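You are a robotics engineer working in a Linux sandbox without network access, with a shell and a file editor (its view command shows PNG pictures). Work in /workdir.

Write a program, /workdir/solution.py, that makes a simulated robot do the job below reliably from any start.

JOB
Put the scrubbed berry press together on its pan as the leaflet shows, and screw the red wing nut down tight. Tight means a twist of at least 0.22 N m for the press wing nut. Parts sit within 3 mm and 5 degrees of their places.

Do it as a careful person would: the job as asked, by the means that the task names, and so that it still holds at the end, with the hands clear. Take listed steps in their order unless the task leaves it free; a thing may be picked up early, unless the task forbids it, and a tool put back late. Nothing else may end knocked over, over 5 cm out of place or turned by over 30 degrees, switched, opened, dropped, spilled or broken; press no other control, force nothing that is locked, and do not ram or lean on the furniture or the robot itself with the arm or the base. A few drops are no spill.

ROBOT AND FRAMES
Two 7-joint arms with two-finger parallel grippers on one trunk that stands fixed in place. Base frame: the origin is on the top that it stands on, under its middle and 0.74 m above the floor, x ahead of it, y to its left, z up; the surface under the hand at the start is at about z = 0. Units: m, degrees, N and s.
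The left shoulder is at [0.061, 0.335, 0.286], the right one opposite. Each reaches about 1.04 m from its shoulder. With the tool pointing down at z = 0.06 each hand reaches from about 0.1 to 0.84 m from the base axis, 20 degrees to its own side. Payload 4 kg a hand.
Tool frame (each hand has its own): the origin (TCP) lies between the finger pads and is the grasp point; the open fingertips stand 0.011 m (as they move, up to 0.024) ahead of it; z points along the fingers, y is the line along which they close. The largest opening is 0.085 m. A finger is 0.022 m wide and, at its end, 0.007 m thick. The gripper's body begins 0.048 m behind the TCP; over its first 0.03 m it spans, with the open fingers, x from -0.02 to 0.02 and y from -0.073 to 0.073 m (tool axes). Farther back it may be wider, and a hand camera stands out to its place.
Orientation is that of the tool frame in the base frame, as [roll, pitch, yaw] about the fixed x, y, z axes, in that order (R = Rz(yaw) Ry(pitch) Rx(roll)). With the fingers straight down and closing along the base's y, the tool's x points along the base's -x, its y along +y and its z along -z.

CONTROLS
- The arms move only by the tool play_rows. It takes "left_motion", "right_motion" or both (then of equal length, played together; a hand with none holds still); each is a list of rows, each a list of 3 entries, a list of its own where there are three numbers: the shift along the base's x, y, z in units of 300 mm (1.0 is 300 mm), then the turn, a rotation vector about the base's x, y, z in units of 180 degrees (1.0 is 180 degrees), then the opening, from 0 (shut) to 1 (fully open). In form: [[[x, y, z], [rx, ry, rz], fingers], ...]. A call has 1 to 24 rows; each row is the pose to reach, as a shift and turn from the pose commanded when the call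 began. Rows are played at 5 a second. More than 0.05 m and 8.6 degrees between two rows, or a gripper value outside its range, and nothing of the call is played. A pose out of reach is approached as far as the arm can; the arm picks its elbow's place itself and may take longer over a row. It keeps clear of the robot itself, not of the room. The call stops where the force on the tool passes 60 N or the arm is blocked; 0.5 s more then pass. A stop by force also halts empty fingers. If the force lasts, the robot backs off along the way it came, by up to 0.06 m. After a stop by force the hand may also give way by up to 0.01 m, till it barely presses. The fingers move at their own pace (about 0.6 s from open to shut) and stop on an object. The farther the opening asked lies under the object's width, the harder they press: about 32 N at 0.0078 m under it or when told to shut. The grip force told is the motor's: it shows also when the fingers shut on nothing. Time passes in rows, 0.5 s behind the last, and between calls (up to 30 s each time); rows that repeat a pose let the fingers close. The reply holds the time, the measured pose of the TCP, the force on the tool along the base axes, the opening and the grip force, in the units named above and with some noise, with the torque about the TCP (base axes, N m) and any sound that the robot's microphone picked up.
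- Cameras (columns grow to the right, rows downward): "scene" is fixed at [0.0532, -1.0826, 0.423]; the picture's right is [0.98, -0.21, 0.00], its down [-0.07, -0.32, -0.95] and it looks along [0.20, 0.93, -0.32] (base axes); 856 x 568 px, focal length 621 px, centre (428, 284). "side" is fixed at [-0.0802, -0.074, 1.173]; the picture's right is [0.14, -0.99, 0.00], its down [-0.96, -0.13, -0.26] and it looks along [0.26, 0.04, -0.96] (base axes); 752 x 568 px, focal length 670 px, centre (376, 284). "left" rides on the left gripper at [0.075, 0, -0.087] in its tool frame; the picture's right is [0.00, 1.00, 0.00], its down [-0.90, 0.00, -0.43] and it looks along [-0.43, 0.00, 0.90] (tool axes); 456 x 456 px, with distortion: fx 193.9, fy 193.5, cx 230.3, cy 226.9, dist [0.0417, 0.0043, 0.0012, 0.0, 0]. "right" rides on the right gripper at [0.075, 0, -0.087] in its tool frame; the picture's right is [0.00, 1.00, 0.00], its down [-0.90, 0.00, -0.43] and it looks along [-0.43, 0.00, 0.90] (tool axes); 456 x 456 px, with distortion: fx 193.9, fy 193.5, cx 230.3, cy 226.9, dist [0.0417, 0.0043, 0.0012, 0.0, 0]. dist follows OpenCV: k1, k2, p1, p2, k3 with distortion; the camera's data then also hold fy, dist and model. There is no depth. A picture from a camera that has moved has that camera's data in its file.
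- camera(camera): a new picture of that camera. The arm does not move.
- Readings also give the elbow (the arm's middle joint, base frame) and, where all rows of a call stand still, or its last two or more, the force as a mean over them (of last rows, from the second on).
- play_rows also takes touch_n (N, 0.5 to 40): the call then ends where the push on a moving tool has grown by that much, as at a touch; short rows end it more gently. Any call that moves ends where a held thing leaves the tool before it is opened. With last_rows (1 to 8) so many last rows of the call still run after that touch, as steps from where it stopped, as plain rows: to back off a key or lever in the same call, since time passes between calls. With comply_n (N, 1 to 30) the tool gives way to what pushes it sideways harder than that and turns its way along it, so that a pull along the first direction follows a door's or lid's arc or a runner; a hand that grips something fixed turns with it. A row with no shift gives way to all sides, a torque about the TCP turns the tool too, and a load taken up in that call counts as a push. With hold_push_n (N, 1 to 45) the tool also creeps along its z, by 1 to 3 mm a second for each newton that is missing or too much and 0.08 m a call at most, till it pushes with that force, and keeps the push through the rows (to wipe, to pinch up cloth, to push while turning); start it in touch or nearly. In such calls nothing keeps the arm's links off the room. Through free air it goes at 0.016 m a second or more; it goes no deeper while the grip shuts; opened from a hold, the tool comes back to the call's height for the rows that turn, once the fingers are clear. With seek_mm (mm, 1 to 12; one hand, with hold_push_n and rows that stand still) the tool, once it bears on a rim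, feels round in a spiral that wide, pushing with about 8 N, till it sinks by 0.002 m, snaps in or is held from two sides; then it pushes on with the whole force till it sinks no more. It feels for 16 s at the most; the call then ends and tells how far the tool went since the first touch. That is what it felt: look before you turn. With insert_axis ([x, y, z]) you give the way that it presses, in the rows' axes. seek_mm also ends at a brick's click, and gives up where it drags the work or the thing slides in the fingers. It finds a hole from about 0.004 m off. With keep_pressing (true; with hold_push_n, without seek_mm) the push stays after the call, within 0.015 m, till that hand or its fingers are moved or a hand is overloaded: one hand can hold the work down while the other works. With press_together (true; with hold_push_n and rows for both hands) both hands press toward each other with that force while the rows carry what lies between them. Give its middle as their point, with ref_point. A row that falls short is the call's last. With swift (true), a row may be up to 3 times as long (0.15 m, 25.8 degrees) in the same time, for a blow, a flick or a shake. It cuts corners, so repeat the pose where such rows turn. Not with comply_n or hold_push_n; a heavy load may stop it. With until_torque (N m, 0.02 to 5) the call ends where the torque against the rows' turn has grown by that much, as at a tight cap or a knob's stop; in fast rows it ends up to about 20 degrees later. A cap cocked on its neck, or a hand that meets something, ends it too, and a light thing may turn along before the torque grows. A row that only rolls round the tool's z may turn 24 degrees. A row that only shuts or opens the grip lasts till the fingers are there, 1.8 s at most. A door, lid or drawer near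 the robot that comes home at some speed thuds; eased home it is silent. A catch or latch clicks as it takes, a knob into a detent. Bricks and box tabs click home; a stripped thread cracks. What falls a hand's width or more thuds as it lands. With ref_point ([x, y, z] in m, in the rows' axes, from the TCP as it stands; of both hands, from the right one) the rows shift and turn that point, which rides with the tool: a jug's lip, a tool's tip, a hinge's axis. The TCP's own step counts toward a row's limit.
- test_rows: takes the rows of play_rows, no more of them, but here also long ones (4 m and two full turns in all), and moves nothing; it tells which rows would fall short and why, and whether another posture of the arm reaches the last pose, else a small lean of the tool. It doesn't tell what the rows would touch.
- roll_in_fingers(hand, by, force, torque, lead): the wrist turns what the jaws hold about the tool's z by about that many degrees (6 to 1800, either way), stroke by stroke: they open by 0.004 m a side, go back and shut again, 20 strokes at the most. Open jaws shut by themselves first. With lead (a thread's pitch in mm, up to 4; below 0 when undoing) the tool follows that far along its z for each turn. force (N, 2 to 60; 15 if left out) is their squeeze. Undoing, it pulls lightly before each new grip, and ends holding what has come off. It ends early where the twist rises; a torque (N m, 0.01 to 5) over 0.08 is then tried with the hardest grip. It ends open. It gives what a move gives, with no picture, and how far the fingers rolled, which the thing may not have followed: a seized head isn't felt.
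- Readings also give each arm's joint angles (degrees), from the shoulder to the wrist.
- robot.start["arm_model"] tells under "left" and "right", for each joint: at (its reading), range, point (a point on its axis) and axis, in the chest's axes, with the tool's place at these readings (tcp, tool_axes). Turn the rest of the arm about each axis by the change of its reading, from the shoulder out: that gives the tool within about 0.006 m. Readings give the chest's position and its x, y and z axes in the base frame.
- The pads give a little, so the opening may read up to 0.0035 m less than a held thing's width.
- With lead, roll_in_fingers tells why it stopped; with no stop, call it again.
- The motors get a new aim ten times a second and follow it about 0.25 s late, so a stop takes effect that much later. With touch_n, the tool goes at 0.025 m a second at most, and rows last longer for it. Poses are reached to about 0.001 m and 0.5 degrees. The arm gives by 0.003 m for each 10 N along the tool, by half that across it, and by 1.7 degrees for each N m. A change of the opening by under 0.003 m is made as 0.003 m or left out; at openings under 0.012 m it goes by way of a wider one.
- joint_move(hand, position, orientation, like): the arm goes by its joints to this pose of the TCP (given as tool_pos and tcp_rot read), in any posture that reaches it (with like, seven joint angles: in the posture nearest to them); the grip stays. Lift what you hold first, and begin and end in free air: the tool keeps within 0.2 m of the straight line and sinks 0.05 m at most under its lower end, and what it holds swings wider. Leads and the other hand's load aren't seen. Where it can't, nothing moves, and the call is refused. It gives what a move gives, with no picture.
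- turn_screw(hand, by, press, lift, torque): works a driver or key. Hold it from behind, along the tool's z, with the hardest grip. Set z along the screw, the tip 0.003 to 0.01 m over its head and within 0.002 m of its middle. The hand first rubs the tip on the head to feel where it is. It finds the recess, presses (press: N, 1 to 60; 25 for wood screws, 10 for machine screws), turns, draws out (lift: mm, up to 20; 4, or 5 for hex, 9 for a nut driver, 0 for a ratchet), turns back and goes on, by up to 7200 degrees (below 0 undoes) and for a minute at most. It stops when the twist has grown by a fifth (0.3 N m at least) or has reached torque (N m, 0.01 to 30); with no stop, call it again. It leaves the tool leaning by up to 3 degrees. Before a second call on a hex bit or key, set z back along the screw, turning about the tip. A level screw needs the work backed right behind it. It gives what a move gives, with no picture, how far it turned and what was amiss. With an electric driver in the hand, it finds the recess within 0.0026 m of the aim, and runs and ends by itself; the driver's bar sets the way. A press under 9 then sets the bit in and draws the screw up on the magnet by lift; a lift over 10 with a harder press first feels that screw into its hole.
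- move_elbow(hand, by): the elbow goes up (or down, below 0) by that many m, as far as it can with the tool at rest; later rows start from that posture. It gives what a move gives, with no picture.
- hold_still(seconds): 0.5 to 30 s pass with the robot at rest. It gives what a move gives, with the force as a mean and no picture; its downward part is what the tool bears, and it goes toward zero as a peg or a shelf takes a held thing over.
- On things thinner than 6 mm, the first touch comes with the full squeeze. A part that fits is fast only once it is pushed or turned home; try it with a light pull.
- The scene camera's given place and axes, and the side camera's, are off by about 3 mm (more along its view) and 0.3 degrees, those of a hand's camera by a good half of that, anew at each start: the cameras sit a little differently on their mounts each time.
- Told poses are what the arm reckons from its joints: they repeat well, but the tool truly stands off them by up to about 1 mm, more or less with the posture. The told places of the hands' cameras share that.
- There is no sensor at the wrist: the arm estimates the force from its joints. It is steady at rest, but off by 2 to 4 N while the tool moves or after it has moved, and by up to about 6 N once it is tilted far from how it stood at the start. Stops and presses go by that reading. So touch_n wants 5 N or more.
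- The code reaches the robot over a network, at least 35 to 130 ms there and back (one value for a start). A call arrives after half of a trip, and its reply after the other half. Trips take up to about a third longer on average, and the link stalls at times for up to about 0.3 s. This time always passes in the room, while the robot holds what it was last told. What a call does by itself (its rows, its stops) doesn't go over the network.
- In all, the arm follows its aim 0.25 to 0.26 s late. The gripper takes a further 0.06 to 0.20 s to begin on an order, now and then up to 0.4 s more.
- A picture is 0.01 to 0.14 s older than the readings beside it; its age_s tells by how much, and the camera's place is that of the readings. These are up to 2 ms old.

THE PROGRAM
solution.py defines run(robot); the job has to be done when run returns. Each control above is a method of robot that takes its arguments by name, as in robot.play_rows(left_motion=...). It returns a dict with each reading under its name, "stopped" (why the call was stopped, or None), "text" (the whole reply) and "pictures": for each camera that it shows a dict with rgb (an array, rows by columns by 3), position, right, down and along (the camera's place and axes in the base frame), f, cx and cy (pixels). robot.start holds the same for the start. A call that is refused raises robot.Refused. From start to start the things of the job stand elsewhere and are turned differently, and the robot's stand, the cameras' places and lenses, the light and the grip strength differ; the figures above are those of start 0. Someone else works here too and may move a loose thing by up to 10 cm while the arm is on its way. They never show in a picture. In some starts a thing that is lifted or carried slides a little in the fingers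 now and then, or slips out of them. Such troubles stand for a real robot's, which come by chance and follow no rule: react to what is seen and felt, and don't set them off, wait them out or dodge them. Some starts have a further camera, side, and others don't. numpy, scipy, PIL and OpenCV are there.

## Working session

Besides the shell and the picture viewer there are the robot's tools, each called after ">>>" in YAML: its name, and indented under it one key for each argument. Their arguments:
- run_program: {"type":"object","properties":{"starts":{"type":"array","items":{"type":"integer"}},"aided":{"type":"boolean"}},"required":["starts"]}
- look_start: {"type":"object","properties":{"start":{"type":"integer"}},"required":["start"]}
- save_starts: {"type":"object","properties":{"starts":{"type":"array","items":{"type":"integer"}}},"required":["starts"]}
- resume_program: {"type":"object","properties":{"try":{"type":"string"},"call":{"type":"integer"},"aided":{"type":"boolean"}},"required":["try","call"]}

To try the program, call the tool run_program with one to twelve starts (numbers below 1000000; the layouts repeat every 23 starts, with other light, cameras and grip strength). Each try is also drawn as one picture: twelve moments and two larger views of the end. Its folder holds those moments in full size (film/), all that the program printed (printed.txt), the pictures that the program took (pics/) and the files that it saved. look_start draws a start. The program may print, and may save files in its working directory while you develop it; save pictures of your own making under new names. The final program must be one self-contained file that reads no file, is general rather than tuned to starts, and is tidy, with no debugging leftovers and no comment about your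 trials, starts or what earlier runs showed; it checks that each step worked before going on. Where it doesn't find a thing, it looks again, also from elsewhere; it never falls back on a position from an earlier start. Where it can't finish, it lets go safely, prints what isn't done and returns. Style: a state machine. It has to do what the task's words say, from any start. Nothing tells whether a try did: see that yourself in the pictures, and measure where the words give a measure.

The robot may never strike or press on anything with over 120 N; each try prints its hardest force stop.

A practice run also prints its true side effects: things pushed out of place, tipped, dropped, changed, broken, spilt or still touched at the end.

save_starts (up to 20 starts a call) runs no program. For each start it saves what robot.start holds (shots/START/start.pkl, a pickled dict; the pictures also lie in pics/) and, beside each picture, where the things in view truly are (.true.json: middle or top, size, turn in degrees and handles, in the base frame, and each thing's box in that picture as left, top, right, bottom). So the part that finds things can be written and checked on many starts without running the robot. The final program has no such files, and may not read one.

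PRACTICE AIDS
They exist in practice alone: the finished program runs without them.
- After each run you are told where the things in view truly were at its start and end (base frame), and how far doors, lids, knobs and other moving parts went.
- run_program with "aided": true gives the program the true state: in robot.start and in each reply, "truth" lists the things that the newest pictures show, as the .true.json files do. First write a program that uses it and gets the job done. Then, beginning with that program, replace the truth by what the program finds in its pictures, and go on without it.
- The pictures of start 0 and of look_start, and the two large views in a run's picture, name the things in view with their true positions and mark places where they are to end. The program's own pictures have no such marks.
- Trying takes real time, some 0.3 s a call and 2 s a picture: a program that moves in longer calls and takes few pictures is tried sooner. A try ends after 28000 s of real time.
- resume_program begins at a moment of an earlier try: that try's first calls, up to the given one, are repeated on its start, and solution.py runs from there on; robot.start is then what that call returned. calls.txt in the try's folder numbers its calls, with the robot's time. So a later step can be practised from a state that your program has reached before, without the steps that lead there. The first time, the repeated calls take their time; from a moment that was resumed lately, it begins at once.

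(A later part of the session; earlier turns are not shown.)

```bash
cd /workdir; ls; ls src dev runs; wc -l src/*
```

```text
dev
pics
runs
shots
solution.py
src
start0
v
dev:
common.py
geo.py
sheet.py
x1.py
xlib.py

runs:
003_start5
004_start0
005_start0
006_start0
007_start0
008_start21

src:
a_head.py
b_kin.py
c_shapes.py
d_view.py
e_parts.py
f_find.py
g_arm.py
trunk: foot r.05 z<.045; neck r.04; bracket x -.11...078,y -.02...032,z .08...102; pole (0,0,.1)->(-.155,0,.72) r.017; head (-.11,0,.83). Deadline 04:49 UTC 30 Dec
   81 src/a_head.py
  120 src/b_kin.py
  120 src/c_shapes.py
  224 src/d_view.py
   19 src/e_parts.py
   70 src/f_find.py
  128 src/g_arm.py
  762 total
```

```bash
cd /workdir; cat src/a_head.py src/b_kin.py src/c_shapes.py
```

```text
"""Assembles the berry press on its pan and screws the wing nut down.

The parts are found with the hand cameras by fitting their known shapes to the
edges in the pictures. Each grasp is planned on a model of the arms and of what
stands on the table. A state machine (class Job) takes the parts in the
leaflet's order and checks each one before it goes on.

Lengths are in metres and angles in degrees, joint angles in radians.
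"""
import itertools
from dataclasses import dataclass, field

import cv2
import numpy as np
from scipy.spatial import cKDTree
from scipy.spatial.transform import Rotation

UP = np.array([0.0, 0.0, 1.0])


# ---------------------------------------------------------------- poses

def shift(x=0.0, y=0.0, z=0.0):
    pose = np.eye(4)
    pose[:3, 3] = x, y, z
    return pose


def turn(axis, degrees):
    i, j = {"x": (1, 2), "y": (2, 0), "z": (0, 1)}[axis]
    cos, sin = np.cos(np.radians(degrees)), np.sin(np.radians(degrees))
    pose = np.eye(4)
    pose[[i, i, j, j], [i, j, i, j]] = cos, -sin, sin, cos
    return pose


def inverse(pose):
    return np.linalg.inv(pose)


def apply(pose, points):
    return np.asarray(points) @ pose[:3, :3].T + pose[:3, 3]


def nudged(pose, change):
    """The pose shifted and turned about its own origin, in the outer frame's axes."""
    new = pose.copy()
    new[:3, :3] = Rotation.from_rotvec(change[3:], degrees=True).as_matrix() @ pose[:3, :3]
    new[:3, 3] += change[:3]
    return new


def difference(goal, start):
    """The change that nudges start onto goal."""
    twist = Rotation.from_matrix(goal[..., :3, :3] @ np.swapaxes(start[..., :3, :3], -1, -2))
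    return np.concatenate([goal[..., :3, 3] - start[..., :3, 3], twist.as_rotvec(degrees=True)], axis=-1)


def length(vectors):
    return np.sqrt(np.einsum("...i,...i", vectors, vectors))


def unit(vectors):
    return vectors / np.maximum(length(vectors), 1e-12)[..., None]


def wrapped(degrees, period=360.0):
    return (degrees + period / 2) % period - period / 2


def heading(vector):
    return np.degrees(np.arctan2(vector[1], vector[0]))


def angle_between(a, b):
    return np.degrees(np.arccos(np.clip(unit(a) @ unit(b), -1, 1)))


def aimed(azimuth, tilt=0.0):
    """A tool that points down, then swung by tilt toward azimuth, its camera on that side."""
    return turn("z", azimuth) @ turn("y", -tilt) @ turn("x", 180)


# ---------------------------------------------------------------- the robot's body

FULL_OPENING = 0.085


def fingertip(opening):
    """How far the fingertips stand ahead of the TCP."""
    return np.sqrt(0.0572 ** 2 - (opening / 2 - 0.0052) ** 2) - 0.0325


def hand_spheres(opening):
    """The gripper, its camera and the wrist as spheres (x, y, z, radius) in the tool frame."""
    y, tip, share = opening / 2, fingertip(opening), opening / FULL_OPENING
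    knee = (0.007, y + 0.025, tip - 0.047, 0.008)
    quarter = [(0.007, y + 0.0035, tip - 0.004, 0.004), (0.0, y + 0.0035, tip - 0.004, 0.004),
               *np.linspace((0.004, y + 0.007, tip - 0.013, 0.007), (0.004, y + 0.007, tip - 0.033, 0.007), 3),
               *np.linspace(knee, (0.007, 0.058 + 0.006 * share, -0.062 - 0.026 * share, 0.008), 5),
               *np.linspace((0.012, y + 0.008, tip - 0.046, 0.008), (0.012, 0.013, -0.079, 0.008), 5)]
    half = [(0, 0.012, -0.068, 0.02), (0, 0.024, -0.088, 0.02), (0.024, 0.012, -0.112, 0.015),
            (-0.044, 0.011, -0.093, 0.015), (-0.044, 0.011, -0.11, 0.015), (0.062, 0.028, -0.155, 0.022)]
    middle = [(0.084, 0, -0.099, 0.019), (0.055, 0, -0.113, 0.01), (0.062, 0, -0.155, 0.022),
              (0, 0, -0.125, 0.04), (0, 0, -0.16, 0.042), (0, 0, -0.2, 0.045), (0, 0, -0.25, 0.055)]
    half += [(side * x, y, z, radius) for x, y, z, radius in quarter for side in (-1, 1)]
    return np.array(middle + [(x, side * y, z, radius) for x, y, z, radius in half for side in (-1, 1)])


class Kinematics:
    """One arm's joints. The methods work on many postures (rows of joint angles) at once."""

    LINK_RADIUS = 0.065

    def __init__(self, start, hand):
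        model = start["arm_model"][hand]
        chest = np.eye(4)
        chest[:3, :3], chest[:3, 3] = np.transpose(start["chest axes"]), start["chest position"]
        tool = np.eye(4)
        tool[:3, :3] = Rotation.from_matrix(np.transpose(model["tool_axes"])).as_matrix()
        tool[:3, 3] = model["tcp"]
        self.tool = chest @ tool
        self.zero = np.radians(model["at"])
        self.low, self.high = np.radians(model["range"]).T
        self.points = apply(chest, model["point"])
        self.axes = unit(np.array(model["axis"]) @ chest[:3, :3].T)
        self.skews = np.array([np.cross(np.eye(3), axis) for axis in self.axes])
        self.shoulder = self.points[1]

    def chain(self, postures):
        """The tool's pose, and a point and the axis of each joint."""
        count = len(postures)
        angles = (postures - self.zero)[:, :, None, None]
        turns = np.eye(3) + np.sin(angles) * self.skews + (1 - np.cos(angles)) * (self.skews @ self.skews)
        frames = np.tile(np.eye(4), (count, 7, 1, 1))
        frames[..., :3, :3] = turns
        frames[..., :3, 3] = self.points - np.einsum("njab,jb->nja", turns, self.points)
        for joint in range(1, 7):
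            frames[:, joint] = frames[:, joint - 1] @ frames[:, joint]
        points = np.einsum("njab,jb->nja", frames[..., :3, :3], self.points) + frames[..., :3, 3]
        return frames[:, 6] @ self.tool, points, np.einsum("njab,jb->nja", frames[..., :3, :3], self.axes)

    def pose(self, posture):
        return self.chain(posture[None])[0][0]

    def follow(self, postures, goals, steps):
        """Postures that reach the goals with the least joint motion, as the arm does in rows."""
        for _ in range(steps):
            tools, points, axes = self.chain(postures)
            error = difference(goals, tools)
            error[:, 3:] = np.radians(error[:, 3:])
            columns = np.concatenate([np.cross(axes, tools[:, None, :3, 3] - points), axes], axis=2)
            damped = columns.transpose(0, 2, 1) @ columns + 1e-4 * np.eye(6)
            step = (columns @ np.linalg.solve(damped, error[..., None]))[..., 0]
            postures = postures + step / np.maximum(1, np.abs(step).max(axis=1) / 0.5)[:, None]
        return postures

    def reaches(self, postures, goals):
        error = difference(goals, self.chain(postures)[0])
        return (length(error[:, :3]) < 0.002) & (length(error[:, 3:]) < 1.0)

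    def leeway(self, postures):
        """Degrees to the nearest joint limit."""
        return np.degrees(np.minimum(postures - self.low, self.high - postures).min(axis=1))

    def solutions(self, goals, swivels=(-50, 0, 50)):
        """Elbow-up postures for the goals, and which goal each one reaches."""
        which, swivel = np.array(list(itertools.product(range(len(goals)), swivels))).T
        goals = goals[which]
        reach = length(self.tool[:3, 3] - self.points[5])
        wrists = goals[:, :3, 3] - reach * goals[:, :3, 2]
        postures = np.tile(np.radians([0.0, 25, 0, 100, 0, 55, 0]), (len(goals), 1))
        postures[:, 0] = np.radians(self.axes[0, 2] * heading((wrists - self.shoulder).T) + swivel)
        postures[:, 2] = np.radians(swivel)
        for _ in range(12):
            _, points, axes = self.chain(postures)
            columns = np.cross(axes, points[:, 5:6] - points)[:, [0, 1, 3]]
            damped = columns @ columns.transpose(0, 2, 1) + 1e-3 * np.eye(3)
            step = np.linalg.solve(damped, columns @ (wrists - points[:, 5])[..., None])[..., 0]
            postures[:, [0, 1, 3]] += np.clip(step, -0.4, 0.4)
        for joint in (4, 5, 6):
            tools, _, axes = self.chain(postures)
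            axis, column = axes[:, joint], 0 if joint == 6 else 2
            now, wanted = np.cross(axis, tools[:, :3, column]), np.cross(axis, goals[:, :3, column])
            postures[:, joint] += np.arctan2((np.cross(now, wanted) * axis).sum(1), (now * wanted).sum(1))
        flipped = postures * [1, 1, 1, 1, 1, -1, 1] + [0, 0, 0, 0, np.pi, 0, np.pi]
        goals, which = np.concatenate([goals, goals]), np.concatenate([which, which])
        postures = wrapped(self.follow(np.concatenate([postures, flipped]), goals, 3), 2 * np.pi)
        good = self.reaches(postures, goals) & (self.leeway(postures) > 3)
        return postures[good], which[good]

    def spheres(self, postures, carried):
        """The hand's and the links' spheres; carried holds those that ride with the tool."""
        tools, points, _ = self.chain(postures)
        carried = np.broadcast_to(carried, (len(postures),) + carried.shape[-2:])
        hand = carried.copy()
        hand[..., :3] = carried[..., :3] @ tools[:, :3, :3].transpose(0, 2, 1) + tools[:, None, :3, 3]
        shoulder, elbow, wrist = points[:, 1:2], points[:, 3:4], points[:, 5:6]
        centres = np.concatenate([shoulder + np.linspace(0.55, 1, 4)[:, None] * (elbow - shoulder),
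                                  elbow + np.linspace(0.2, 1, 5)[:, None] * (wrist - elbow)], axis=1)
        return hand, np.pad(centres, ((0, 0), (0, 0), (0, 1)), constant_values=self.LINK_RADIUS)


# ---------------------------------------------------------------- shapes

EDGE_SPACING = 0.0025


def segment(a, b):
    """Points along an edge, each followed by the edge's direction."""
    a, b = np.asarray(a, float), np.asarray(b, float)
    count = int(np.clip(length(b - a) / EDGE_SPACING, 2, 40))
    shares = np.arange(1, count)[:, None] / count
    return np.hstack([a + shares * (b - a), np.tile(unit(b - a), (count - 1, 1))])


def circle(centre, radius, u=(1, 0, 0), v=(0, 1, 0)):
    angles = np.linspace(0, 2 * np.pi, int(np.clip(2 * np.pi * radius / EDGE_SPACING, 28, 96)), endpoint=False)
    cos, sin = np.cos(angles)[:, None], np.sin(angles)[:, None]
    return np.hstack([centre + radius * (cos * u + sin * v), cos * v - sin * u])


def outside(*gaps):
    """The signed distance to a solid, from the signed distances to its slabs."""
    return np.sqrt(sum(np.maximum(gap, 0) ** 2 for gap in gaps)) + np.minimum(np.maximum.reduce(gaps), 0)


class Tube:
    """A round tube or disc about the z axis."""

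    def __init__(self, inner, outer, bottom, top, at=(0.0, 0.0)):
        self.inner, self.outer, self.bottom, self.top, self.at = inner, outer, bottom, top, at
        self.rims = [circle(np.array([*at, z]), radius) for radius in (inner, outer) if radius for z in (bottom, top)]

    def distance(self, points):
        radius, z = np.hypot(points[..., 0] - self.at[0], points[..., 1] - self.at[1]), points[..., 2]
        across = np.maximum(radius - self.outer, self.inner - radius) if self.inner else radius - self.outer
        return outside(across, np.maximum(z - self.top, self.bottom - z))

    def edges(self, eye):
        to_eye = eye[:2] - self.at
        if length(to_eye) <= self.outer:
            return self.rims
        sides = np.arctan2(to_eye[1], to_eye[0]) + np.array([-1, 1]) * np.arccos(self.outer / length(to_eye))
        feet = self.at + self.outer * np.column_stack([np.cos(sides), np.sin(sides)])
        return self.rims + [segment([*foot, self.bottom], [*foot, self.top]) for foot in feet]


class Octagon:
    """An eight-sided tube about the z axis, measured to its flats; one flat faces x."""

    def __init__(self, inner, outer, bottom, top):
        self.inner, self.outer, self.bottom, self.top = inner, outer, bottom, top
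        half = np.tan(np.pi / 8)
        self.rims = [segment(*apply(turn("z", angle), [(flat, -half * flat, z), (flat, half * flat, z)]))
                     for flat in (inner, outer) for z in (bottom, top) for angle in range(0, 360, 45)]

    def distance(self, points):
        x, y, z = np.abs(points[..., 0]), np.abs(points[..., 1]), points[..., 2]
        flat = np.maximum(np.maximum(x, y), (x + y) / np.sqrt(2))
        return outside(np.maximum(flat - self.outer, self.inner - flat), np.maximum(z - self.top, self.bottom - z))

    def edges(self, eye):
        return self.rims


class Block:
    def __init__(self, size, pose):
        self.half, self.to_local = np.array(size) / 2, inverse(pose)
        corners = np.array(list(itertools.product((-1, 1), repeat=3)))
        self.rims = [segment(*apply(pose, [a * self.half, b * self.half]))
                     for a, b in itertools.combinations(corners, 2) if (a != b).sum() == 1]

    def distance(self, points):
        return outside(*np.moveaxis(np.abs(apply(self.to_local, points)) - self.half, -1, 0))

    def edges(self, eye):
        return self.rims


class Rod:
    def __init__(self, a, b, radius):
        self.a, self.b, self.radius = np.array(a, float), np.array(b, float), radius

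    def distance(self, points):
        span = self.b - self.a
        share = np.clip((points - self.a) @ span / (span @ span), 0, 1)
        return length(points - self.a - share[..., None] * span) - self.radius

    def edges(self, eye):
        side = self.radius * unit(np.cross(self.b - self.a, eye - self.a))
        return [segment(self.a + offset, self.b + offset) for offset in (side, -side)]


class Ball:
    def __init__(self, centre, radius):
        self.centre, self.radius = np.array(centre, float), radius

    def distance(self, points):
        return length(points - self.centre) - self.radius

    def edges(self, eye):
        _, u, v = np.linalg.svd((eye - self.centre)[None])[2]
        return [circle(self.centre, self.radius, u, v)]


class Shape:
    """A union of solids. Its edges are theirs, unless others are given."""

    def __init__(self, *solids, edges=None):
        self.solids, self.fixed_edges = solids, edges
        self.points = np.vstack([edge[:, :3] for solid in solids for eye in 5 * np.eye(3) + 0.1
                                 for edge in solid.edges(eye)])
        self.middle = (self.points.min(axis=0) + self.points.max(axis=0)) / 2
        self.radius = length(self.points - self.middle).max()

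    def distance(self, points):
        return np.minimum.reduce([solid.distance(points) for solid in self.solids])

    def edges(self, eye):
        return self.fixed_edges or [edge for solid in self.solids for edge in solid.edges(eye)]
```

```bash
cd /workdir; cat src/d_view.py src/e_parts.py src/f_find.py src/g_arm.py
```

```text
# ---------------------------------------------------------------- pictures and edge fitting

RAY_STEPS = np.concatenate([np.geomspace(0.001, 0.01, 6, endpoint=False), np.arange(0.01, 0.16, 0.004)])


def lookup(image, pixels):
    """The image's values at pixels of any array shape; zero outside."""
    flat = np.ascontiguousarray(np.clip(pixels, -9, 9000), np.float32).reshape(-1, 2)
    grid = np.pad(flat, ((0, -len(flat) % 512 or 512), (0, 0))).reshape(-1, 512, 2)
    values = cv2.remap(image, grid, None, cv2.INTER_LINEAR).reshape((-1,) + image.shape[2:])
    return values[:len(flat)].reshape(pixels.shape[:-1] + image.shape[2:])


def blurred(image, sigma):
    return cv2.GaussianBlur(image, (0, 0), sigma)


def hand_outlines(opening):
    """The corners of convex pieces that cover the gripper, in the tool frame."""
    y, tip = opening / 2, fingertip(opening)
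    sections = [[(0.011, y, y + 0.008, tip), (0.011, y, y + 0.014, tip - 0.038)],
                [(0.014, y + 0.001, y + 0.016, tip - 0.036), (0.02, y + 0.001, y + 0.035, tip - 0.046)],
                [(0.02, y + 0.001, y + 0.035, tip - 0.044), (0.02, 0.006, 0.08, -0.075)],
                [(0.009, 0, 0.022, -0.048), (0.016, 0, 0.035, -0.068)]]
    return [np.array([(x, side * y, z) for half, near, far, z in piece for x in (-half, half) for y in (near, far)])
            for piece in sections for side in (-1, 1)]


def camera_pose(picture):
    pose = np.eye(4)
    axes = np.column_stack([picture["right"], picture["down"], picture["along"]])
    pose[:3, :3], pose[:3, 3] = Rotation.from_matrix(axes).as_matrix(), picture["position"]
    return pose


@dataclass
class Lens:
    """A hand camera: its told place on the tool, how far it truly sits off that, and its colour cast."""
    mount: np.ndarray
    error: np.ndarray = field(default_factory=lambda: np.eye(4))
    cast: np.ndarray = field(default_factory=lambda: np.zeros(2))


class View:
    """A picture of a hand camera."""

    def __init__(self, picture, lens, opening):
        self.lens, self.told = lens, camera_pose(picture)
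        self.tool = self.told @ inverse(lens.mount)
        self.focal = np.array([picture["f"], picture.get("fy", picture["f"])])
        self.centre = np.array([picture["cx"], picture["cy"]])
        self.distortion = np.array(picture.get("dist", np.zeros(5)), float)
        self.image = blurred(picture["rgb"].astype(np.float32), 0.6)
        self.clear = self._free_of_hand(opening)
        self.lines = self._line_directions()

    def _free_of_hand(self, opening):
        mask = np.zeros(self.image.shape[:2], np.uint8)
        mask[3:-3, 3:-3] = 1
        for corners in hand_outlines(opening):
            pixels = self.project(apply(self.tool, corners)).round().astype(np.int32)
            cv2.fillConvexPoly(mask, cv2.convexHull(pixels), 0)
        return cv2.erode(mask, np.ones((5, 5))).astype(np.float32)

    def _line_directions(self):
        """For each pixel the doubled angle of its gradient, as a vector that nears length 1 on a distinct edge."""
        level = blurred(self.image.mean(axis=2), 3)[..., None] + 25
        dx, dy = (cv2.Sobel(self.image, cv2.CV_32F, *order) / (8 * level) for order in ((1, 0), (0, 1)))
        doubled = blurred(np.dstack([(dx * dx - dy * dy).mean(axis=2), (2 * dx * dy).mean(axis=2)]), 0.7)
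        return doubled / (length(doubled)[..., None] + 0.02 ** 2)

    @property
    def camera(self):
        return self.told @ self.lens.error

    @property
    def eye(self):
        return self.camera[:3, 3]

    def project(self, points):
        camera = self.camera
        local = (points - camera[:3, 3]) @ camera[:3, :3]
        x, y = np.moveaxis(np.clip(local[..., :2] / np.maximum(local[..., 2:], 1e-4), -4, 4), -1, 0)
        k1, k2, p1, p2, k3 = self.distortion
        r2 = x * x + y * y
        radial = 1 + r2 * (k1 + r2 * (k2 + r2 * k3))
        bent = np.stack([x * radial + 2 * p1 * x * y + p2 * (r2 + 2 * x * x),
                         y * radial + 2 * p2 * x * y + p1 * (r2 + 2 * y * y)], axis=-1)
        return bent * self.focal + self.centre

    def hues(self, points):
        """How much redder than green and how much greener than blue the points look; the table has (0, 0)."""
        return -np.diff(np.log(lookup(self.image, self.project(points)) + 8), axis=-1) - self.lens.cast

    def sees(self, points):
        return lookup(self.clear, self.project(points)) > 0.99

    def outline(self, points, directions):
        """Where edge points fall in the picture, and the edges' normals there."""
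        pixels = self.project(points)
        along = unit(self.project(points + 1e-4 * directions) - pixels)
        return pixels, along[..., ::-1] * [1, -1]

    def agreement(self, pixels, normals):
        """Near 1 where the picture has an edge with that normal, about 0 on blank or cluttered ground."""
        x, y = normals[..., 0], normals[..., 1]
        found = lookup(self.lines, pixels)
        return found[..., 0] * (x * x - y * y) + found[..., 1] * 2 * x * y

    def nearest_edges(self, pixels, normals, reach):
        """How far along each normal the picture's edge lies, in pixels, and how distinct it is (0 to 1)."""
        offsets = np.arange(-reach - 1, reach + 1.01, 0.5)
        probes = pixels[:, None] + offsets[:, None] * normals[:, None]
        along = (normals[:, ::-1] * [1, -1])[:, None]
        profile = sum(lookup(self.image, probes + step * along) for step in (-1, 0, 1)) / 3
        slope = length(profile[:, 2:] - profile[:, :-2]) / (np.sqrt(3) * (profile.mean(axis=(1, 2))[:, None] + 25))
        before, here, after, offsets = slope[:, :-2], slope[:, 1:-1], slope[:, 2:], offsets[2:-2]
        merit = ((here >= before) & (here > after)) * here / (here + 0.06) * np.exp(-(offsets / reach) ** 2)
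        best = np.arange(len(pixels)), merit.argmax(axis=1)
        before, here, after = before[best], here[best], after[best]
        fine = np.clip(0.25 * (before - after) / np.minimum(before + after - 2 * here, -1e-9), -0.25, 0.25)
        return offsets[best[1]] + fine, (merit[best] > 0) * here ** 2 / (here ** 2 + 0.025 ** 2)


@dataclass(eq=False)
class Body:
    """A shape at a pose."""
    shape: Shape
    pose: np.ndarray

    @property
    def middle(self):
        return apply(self.pose, self.shape.middle)

    @property
    def points(self):
        return apply(self.pose, self.shape.points)

    def distance(self, points, within=np.inf):
        """The signed distance to the body; where that is surely over within, only a lower bound."""
        distances = length(points - self.middle) - self.shape.radius
        near = distances < within
        if near.any():
            distances[near] = self.shape.distance(apply(inverse(self.pose), points[near]))
        return distances

    def visible_edges(self, view, others=(), masked=True):
        """The edge points that the view can tell apart, with their directions, in the body's own frame."""
        eye = view.eye
        curves = self.shape.edges(apply(inverse(self.pose), eye))
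        edges, owner = np.vstack(curves), np.repeat(np.arange(len(curves)), [len(curve) for curve in curves])
        points = apply(self.pose, edges[:, :3])
        keep = np.flatnonzero(view.sees(points) | (not masked))
        for body in (self, *others):
            to_eye = eye - points[keep]
            rays = points[keep, None] + RAY_STEPS[:, None] * unit(to_eye)[:, None]
            depth = -0.0002 if body is self else np.minimum(RAY_STEPS / 4 - 0.001, 0.0015)
            blocked = (body.distance(rays, 0.002) < depth) & (RAY_STEPS < length(to_eye)[:, None])
            keep = keep[~blocked.any(axis=1)]
        edges, owner, points = edges[keep], owner[keep], points[keep]
        pixels, normals = view.outline(points, edges[:, 3:] @ self.pose[:3, :3].T)
        a, b = cKDTree(pixels).query_pairs(4.0, output_type="ndarray").T
        merging = ((owner[a] != owner[b]) & (np.abs((normals[a] * normals[b]).sum(1)) > 0.9)
                   & (np.abs(((pixels[a] - pixels[b]) * normals[a]).sum(1)) < 2.0))
        ranges = length(points - eye)
        return np.delete(edges, np.where(ranges[a] > ranges[b], a, b)[merging], axis=0)


def fit_edges(sightings, place, spread, reaches):
    """The parameters, near zero by about their spread, that lay a body's edges onto the pictures' edges.

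    sightings holds pairs of a view and the edges to be found in it. place(parameters, view) gives the body's
    pose for that view, and reaches tells for each round how many pixels away an edge is looked for.
    """
    spread = np.array(spread, float)
    sightings = [(view, edges) for view, edges in sightings if len(edges)]
    values = np.zeros(len(spread))
    for reach in reaches if sightings else ():
        slopes, offsets, weights = [], [], []
        for view, edges in sightings:
            pose = place(values * spread, view)
            pixels, normals = view.outline(apply(pose, edges[:, :3]), edges[:, 3:] @ pose[:3, :3].T)
            offset, weight = view.nearest_edges(pixels, normals, reach)
            moved = [view.project(apply(place((values + step) * spread, view), edges[:, :3]))
                     for step in 0.01 * np.eye(len(spread))]
            slopes.append(((np.array(moved) - pixels) * normals).sum(axis=2).T / 0.01)
            offsets.append(offset)
            weights.append(weight * (lookup(view.clear, pixels) > 0.99))
        slopes, offsets, weights = np.vstack(slopes), np.concatenate(offsets), np.concatenate(weights)
        step = np.zeros(len(spread))
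        for scale in (reach, reach / 2, reach / 3, reach / 3):
            weighted = slopes.T * (weights / (1 + ((offsets - slopes @ step) / scale) ** 2) ** 2)
            step = np.linalg.solve(weighted @ slopes + np.eye(len(spread)), weighted @ offsets - values)
        values += step
    return values * spread


def support(body, views, others=()):
    """How well the pictures bear the body out (1 at best), and on how many edge points that rests."""
    scores = [np.zeros(0)]
    for view in views:
        edges = body.visible_edges(view, others)
        scores.append(view.agreement(*view.outline(apply(body.pose, edges[:, :3]), edges[:, 3:] @ body.pose[:3, :3].T)))
    scores = np.concatenate(scores)
    return scores.sum() / (len(scores) + 5), len(scores)


def refined(body, views, spread, others=(), reaches=(4, 3, 2)):
    """The body moved onto its edges in the pictures; spread says how far it may shift and turn on each axis."""
    spread = np.array(spread, float)
    free = np.flatnonzero(spread)
    for rounds in (reaches, (2, 1.5, 1.5)):
        start = body.pose @ shift(*body.shape.middle)

        def place(values, _view=None):
            change = np.zeros(6)
            change[free] = values
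            return nudged(start, change) @ shift(*-body.shape.middle)

        sightings = [(view, body.visible_edges(view, others)) for view in views]
        body = Body(body.shape, place(fit_edges(sightings, place, spread[free], rounds)))
    return body


# ---------------------------------------------------------------- the press and its parts

FLOOR = 0.050
RING_TOP = 0.066
SPINDLE_TOP = 0.186
OUTLET = 0.090
POCKET = 0.056
POCKET_ANGLES = range(0, 360, 45)

# The pan's frame lies on the table under the spindle, its x axis toward the outlet.
SPINDLE = Tube(0, 0.007, FLOOR, SPINDLE_TOP)
PAN = Shape(
    Tube(0, 0.115, 0.0, FLOOR), Tube(0.108, 0.115, FLOOR, 0.068), Octagon(0.0463, 0.0663, FLOOR, RING_TOP), SPINDLE,
    edges=[circle([0, 0, 0.068], 0.108)] + [
        segment(*apply(turn("z", angle), [(flat, -half, RING_TOP), (flat, half, RING_TOP)]))
        for flat, half in ((0.0463, 0.017), (0.0503, 0.016), (0.0618, 0.016), (0.0663, 0.025))
        for angle in POCKET_ANGLES])


# ---------------------------------------------------------------- finding things

def grid(centre, half, spacing, z=0.0):
    """Points of a level square or oblong about centre."""
    half = np.broadcast_to(half, 2)
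    xs, ys = (centre[i] + np.arange(-half[i], half[i] + 1e-9, spacing) for i in (0, 1))
    return np.stack(np.meshgrid(xs, ys, [z], indexing="ij"), axis=-1)[:, :, 0]


def best_placement(shape, orientations, cells, views, others=(), spacing=0.003):
    """Of all the orientations (poses about the origin) at all the cells, the body that fits the pictures best."""
    centre = cells.mean(axis=0) * [1, 1, 0]
    offsets = (cells * [1, 1, 0] - centre)[:, None]
    sharpness = [max(1.0, 0.5 * spacing * view.focal[0] / length(view.eye - centre)) for view in views]
    line_maps = [blurred(view.lines, sigma) for view, sigma in zip(views, sharpness)]
    best_score, best = -np.inf, None
    for orientation in orientations:
        body = Body(shape, shift(*centre) @ orientation)
        total, count = np.zeros(len(cells)), np.full(len(cells), 30.0)
        for view, lines in zip(views, line_maps):
            edges = body.visible_edges(view, others, masked=False)
            edges = edges[::len(edges) // 100 + 1]
            points = apply(body.pose, edges[:, :3])
            x, y = view.outline(points, edges[:, 3:] @ body.pose[:3, :3].T)[1].T
            pixels = view.project(points + offsets)
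            found, clear = lookup(lines, pixels), lookup(view.clear, pixels)
            total += ((found[..., 0] * (x * x - y * y) + found[..., 1] * 2 * x * y) * clear).sum(axis=1)
            count += clear.sum(axis=1)
        cell = (total / count).argmax()
        if total[cell] / count[cell] > best_score:
            best_score, best = total[cell] / count[cell], Body(shape, shift(*offsets[cell, 0]) @ body.pose)
    return best


def learn_cast(view):
    """Takes the colour of the bare table, which fills most of the view, as neutral."""
    points = grid((0.28, view.eye[1]), (0.26, 0.4), 0.01).reshape(-1, 3)
    view.lens.cast = view.lens.cast + np.median(view.hues(points[view.sees(points)]), axis=0)


def find_pan(views):
    """The pan with its outlet on any of the ring's flats, or None."""
    points = grid((0.35, 0.0), (0.4, 0.7), 0.005, 0.06)
    votes = sum(view.sees(points) * np.where(view.hues(points)[..., 0] < -0.12, 1.0, -1.0) for view in views)
    disc = length(grid((0, 0), 0.14, 0.005))
    kernel = np.select([disc < 0.11, (disc > 0.125) & (disc < 0.14)], [1.0, -1.0])
    match = cv2.filter2D(np.sign(votes), -1, kernel, borderType=cv2.BORDER_CONSTANT)
    centre = points[np.unravel_index(match.argmax(), match.shape)]
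    pan = best_placement(PAN, [turn("z", angle) for angle in range(160, 205, 5)],
                         grid(centre, 0.033, 0.003).reshape(-1, 3), views)
    pan = refined(pan, views, (0.005, 0.005, 0, 0, 0, 4))
    score, count = support(pan, views)
    return pan if score > 0.3 and count > 150 else None


def calibrate(lens, pan, views):
    """Learns the camera's mounting error from views of the pan from several sides; gives the pan's pose."""
    for reaches in ((4, 4, 3, 3, 2), (2, 1.5, 1.5)):
        def moved(values, start=pan.pose):
            return nudged(start, [values[0], values[1], 0, 0, 0, values[2]])

        def place(values, view):
            return view.camera @ inverse(nudged(np.eye(4), values[3:])) @ inverse(view.camera) @ moved(values)

        found = fit_edges([(view, pan.visible_edges(view)) for view in views], place,
                          (0.004, 0.004, 3, 0.002, 0.002, 0.002, 0.15, 0.15, 0.15), reaches)
        pan, lens.error = Body(PAN, moved(found)), lens.error @ nudged(np.eye(4), found[3:])
    return pan


# ---------------------------------------------------------------- driving the arms

class Setback(Exception):
    """A step that did not work as planned."""


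class Readings:
    """The robot, and the newest of each of its readings."""

    def __init__(self, robot):
        self.robot, self.values = robot, dict(robot.start)

    def call(self, control, **arguments):
        try:
            reply = getattr(self.robot, control)(**arguments)
        except self.robot.Refused as refusal:
            raise Setback(f"{control} was refused: {refusal}") from None
        self.values.update(reply)
        return reply


class Arm:
    ROWS_PER_CALL = 24

    def __init__(self, readings, hand):
        self.readings, self.hand = readings, hand
        self.side = 1 if hand == "left" else -1
        self.kinematics = Kinematics(readings.robot.start, hand)
        self.aim, self.grip = self.pose, min(self.opening, FULL_OPENING)
        picture = readings.robot.start["pictures"].get(hand) or self._picture()
        self.lens = Lens(inverse(self.pose) @ camera_pose(picture))
        self.first_view = View(picture, self.lens, self.opening)

    def _reading(self, name):
        return np.array(self.readings.values[f"{self.hand}_{name}"], float)

    @property
    def pose(self):
        pose = shift(*self._reading("tool_pos"))
        pose[:3, :3] = Rotation.from_euler("xyz", self._reading("tcp_rot"), degrees=True).as_matrix()
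        return pose

    @property
    def posture(self):
        return np.radians(self._reading("joint angles"))

    @property
    def opening(self):
        return float(self._reading("gripper_width"))

    @property
    def force(self):
        return self._reading("wrist_force")

    @property
    def torque(self):
        return self._reading("ft_torque")

    def _picture(self):
        return self.readings.call("camera", camera=self.hand)["pictures"][self.hand]

    def look(self):
        return View(self._picture(), self.lens, min(self.opening, FULL_OPENING))

    def _rows(self, poses):
        changes = difference(np.array(poses), self.aim) / [0.3, 0.3, 0.3, 180, 180, 180]
        return [[change[:3].tolist(), change[3:].tolist(), self.grip / FULL_OPENING] for change in changes]

    def _calls(self, goals, stride, sweep, pause):
        """The poses on the way through the goals, in lots that one call can play."""
        poses, start = [], self.aim
        for goal in goals:
            change = difference(goal, start)
            count = int(np.ceil(max(length(change[:3]) / stride, length(change[3:]) / sweep, 1e-6)))
            poses += [nudged(start, change * step / count) for step in range(1, count + 1)]
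            start = goal
        poses += poses[-1:] * pause
        size = min(self.ROWS_PER_CALL, int(170 / sweep))
        return [poses[first:first + size] for first in range(0, len(poses), size)]

    def move(self, *goals, stride=0.04, sweep=7.0, pause=0, **options):
        """Moves along straight lines through the goals; tells why it stopped early, else None."""
        for poses in self._calls(goals, stride, sweep, pause):
            reply = self.readings.call("play_rows", **{f"{self.hand}_motion": self._rows(poses)}, **options)
            short = next((f"{name}: {text}" for name, text in reply.items() if "out of reach" in name), None)
            if reply["stopped"] or short:
                self.aim = self.pose
                return reply["stopped"] or short
            self.aim = poses[-1]
        return None

    def go(self, *goals, **options):
        """A move through free air, which has to arrive."""
        why = self.move(*goals, **options)
        if why:
            raise Setback(why)
        if length(difference(self.aim, self.pose)[:3]) > 0.002:
            self.aim = self.pose

    def settle(self, goal, point=(0, 0, 0), tolerance=0.0003):
        """Goes to the goal and corrects what is left over, judged at a point of the tool frame."""
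        self.go(goal, pause=1)
        for _ in range(4):
            left = difference(goal, self.pose)
            if length(apply(goal, point) - apply(self.pose, point)) < tolerance and length(left[3:]) < 0.3:
                break
            self.go(nudged(self.aim, left), pause=1)

    def set_opening(self, opening, pause=2):
        self.grip = float(np.clip(opening, 0, FULL_OPENING))
        self.move(self.aim, pause=pause)

    def swing(self, posture):
        """Goes to the posture on a straight line of the joints, in pieces short enough to be taken directly."""
        start = self.posture
        pieces = int(np.ceil((np.abs(posture - start) / np.radians([50, 40, 50, 50, 80, 60, 150])).max() + 1e-9))
        for share in np.arange(1, pieces + 1) / pieces:
            like = start + share * (posture - start)
            goal = self.kinematics.pose(like)
            reply = self.readings.call(
                "joint_move", hand=self.hand, position=goal[:3, 3].tolist(), like=np.degrees(like).tolist(),
                orientation=Rotation.from_matrix(goal[:3, :3]).as_euler("xyz", degrees=True).tolist())
            arrived = not reply["stopped"] and length(difference(goal, self.pose)[:3]) < 0.003
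            self.aim = goal if arrived else self.pose
            if reply["stopped"] or np.abs(self.posture - like).max() > np.radians(25):
                raise Setback(reply["stopped"] or "the arm took another posture")
```

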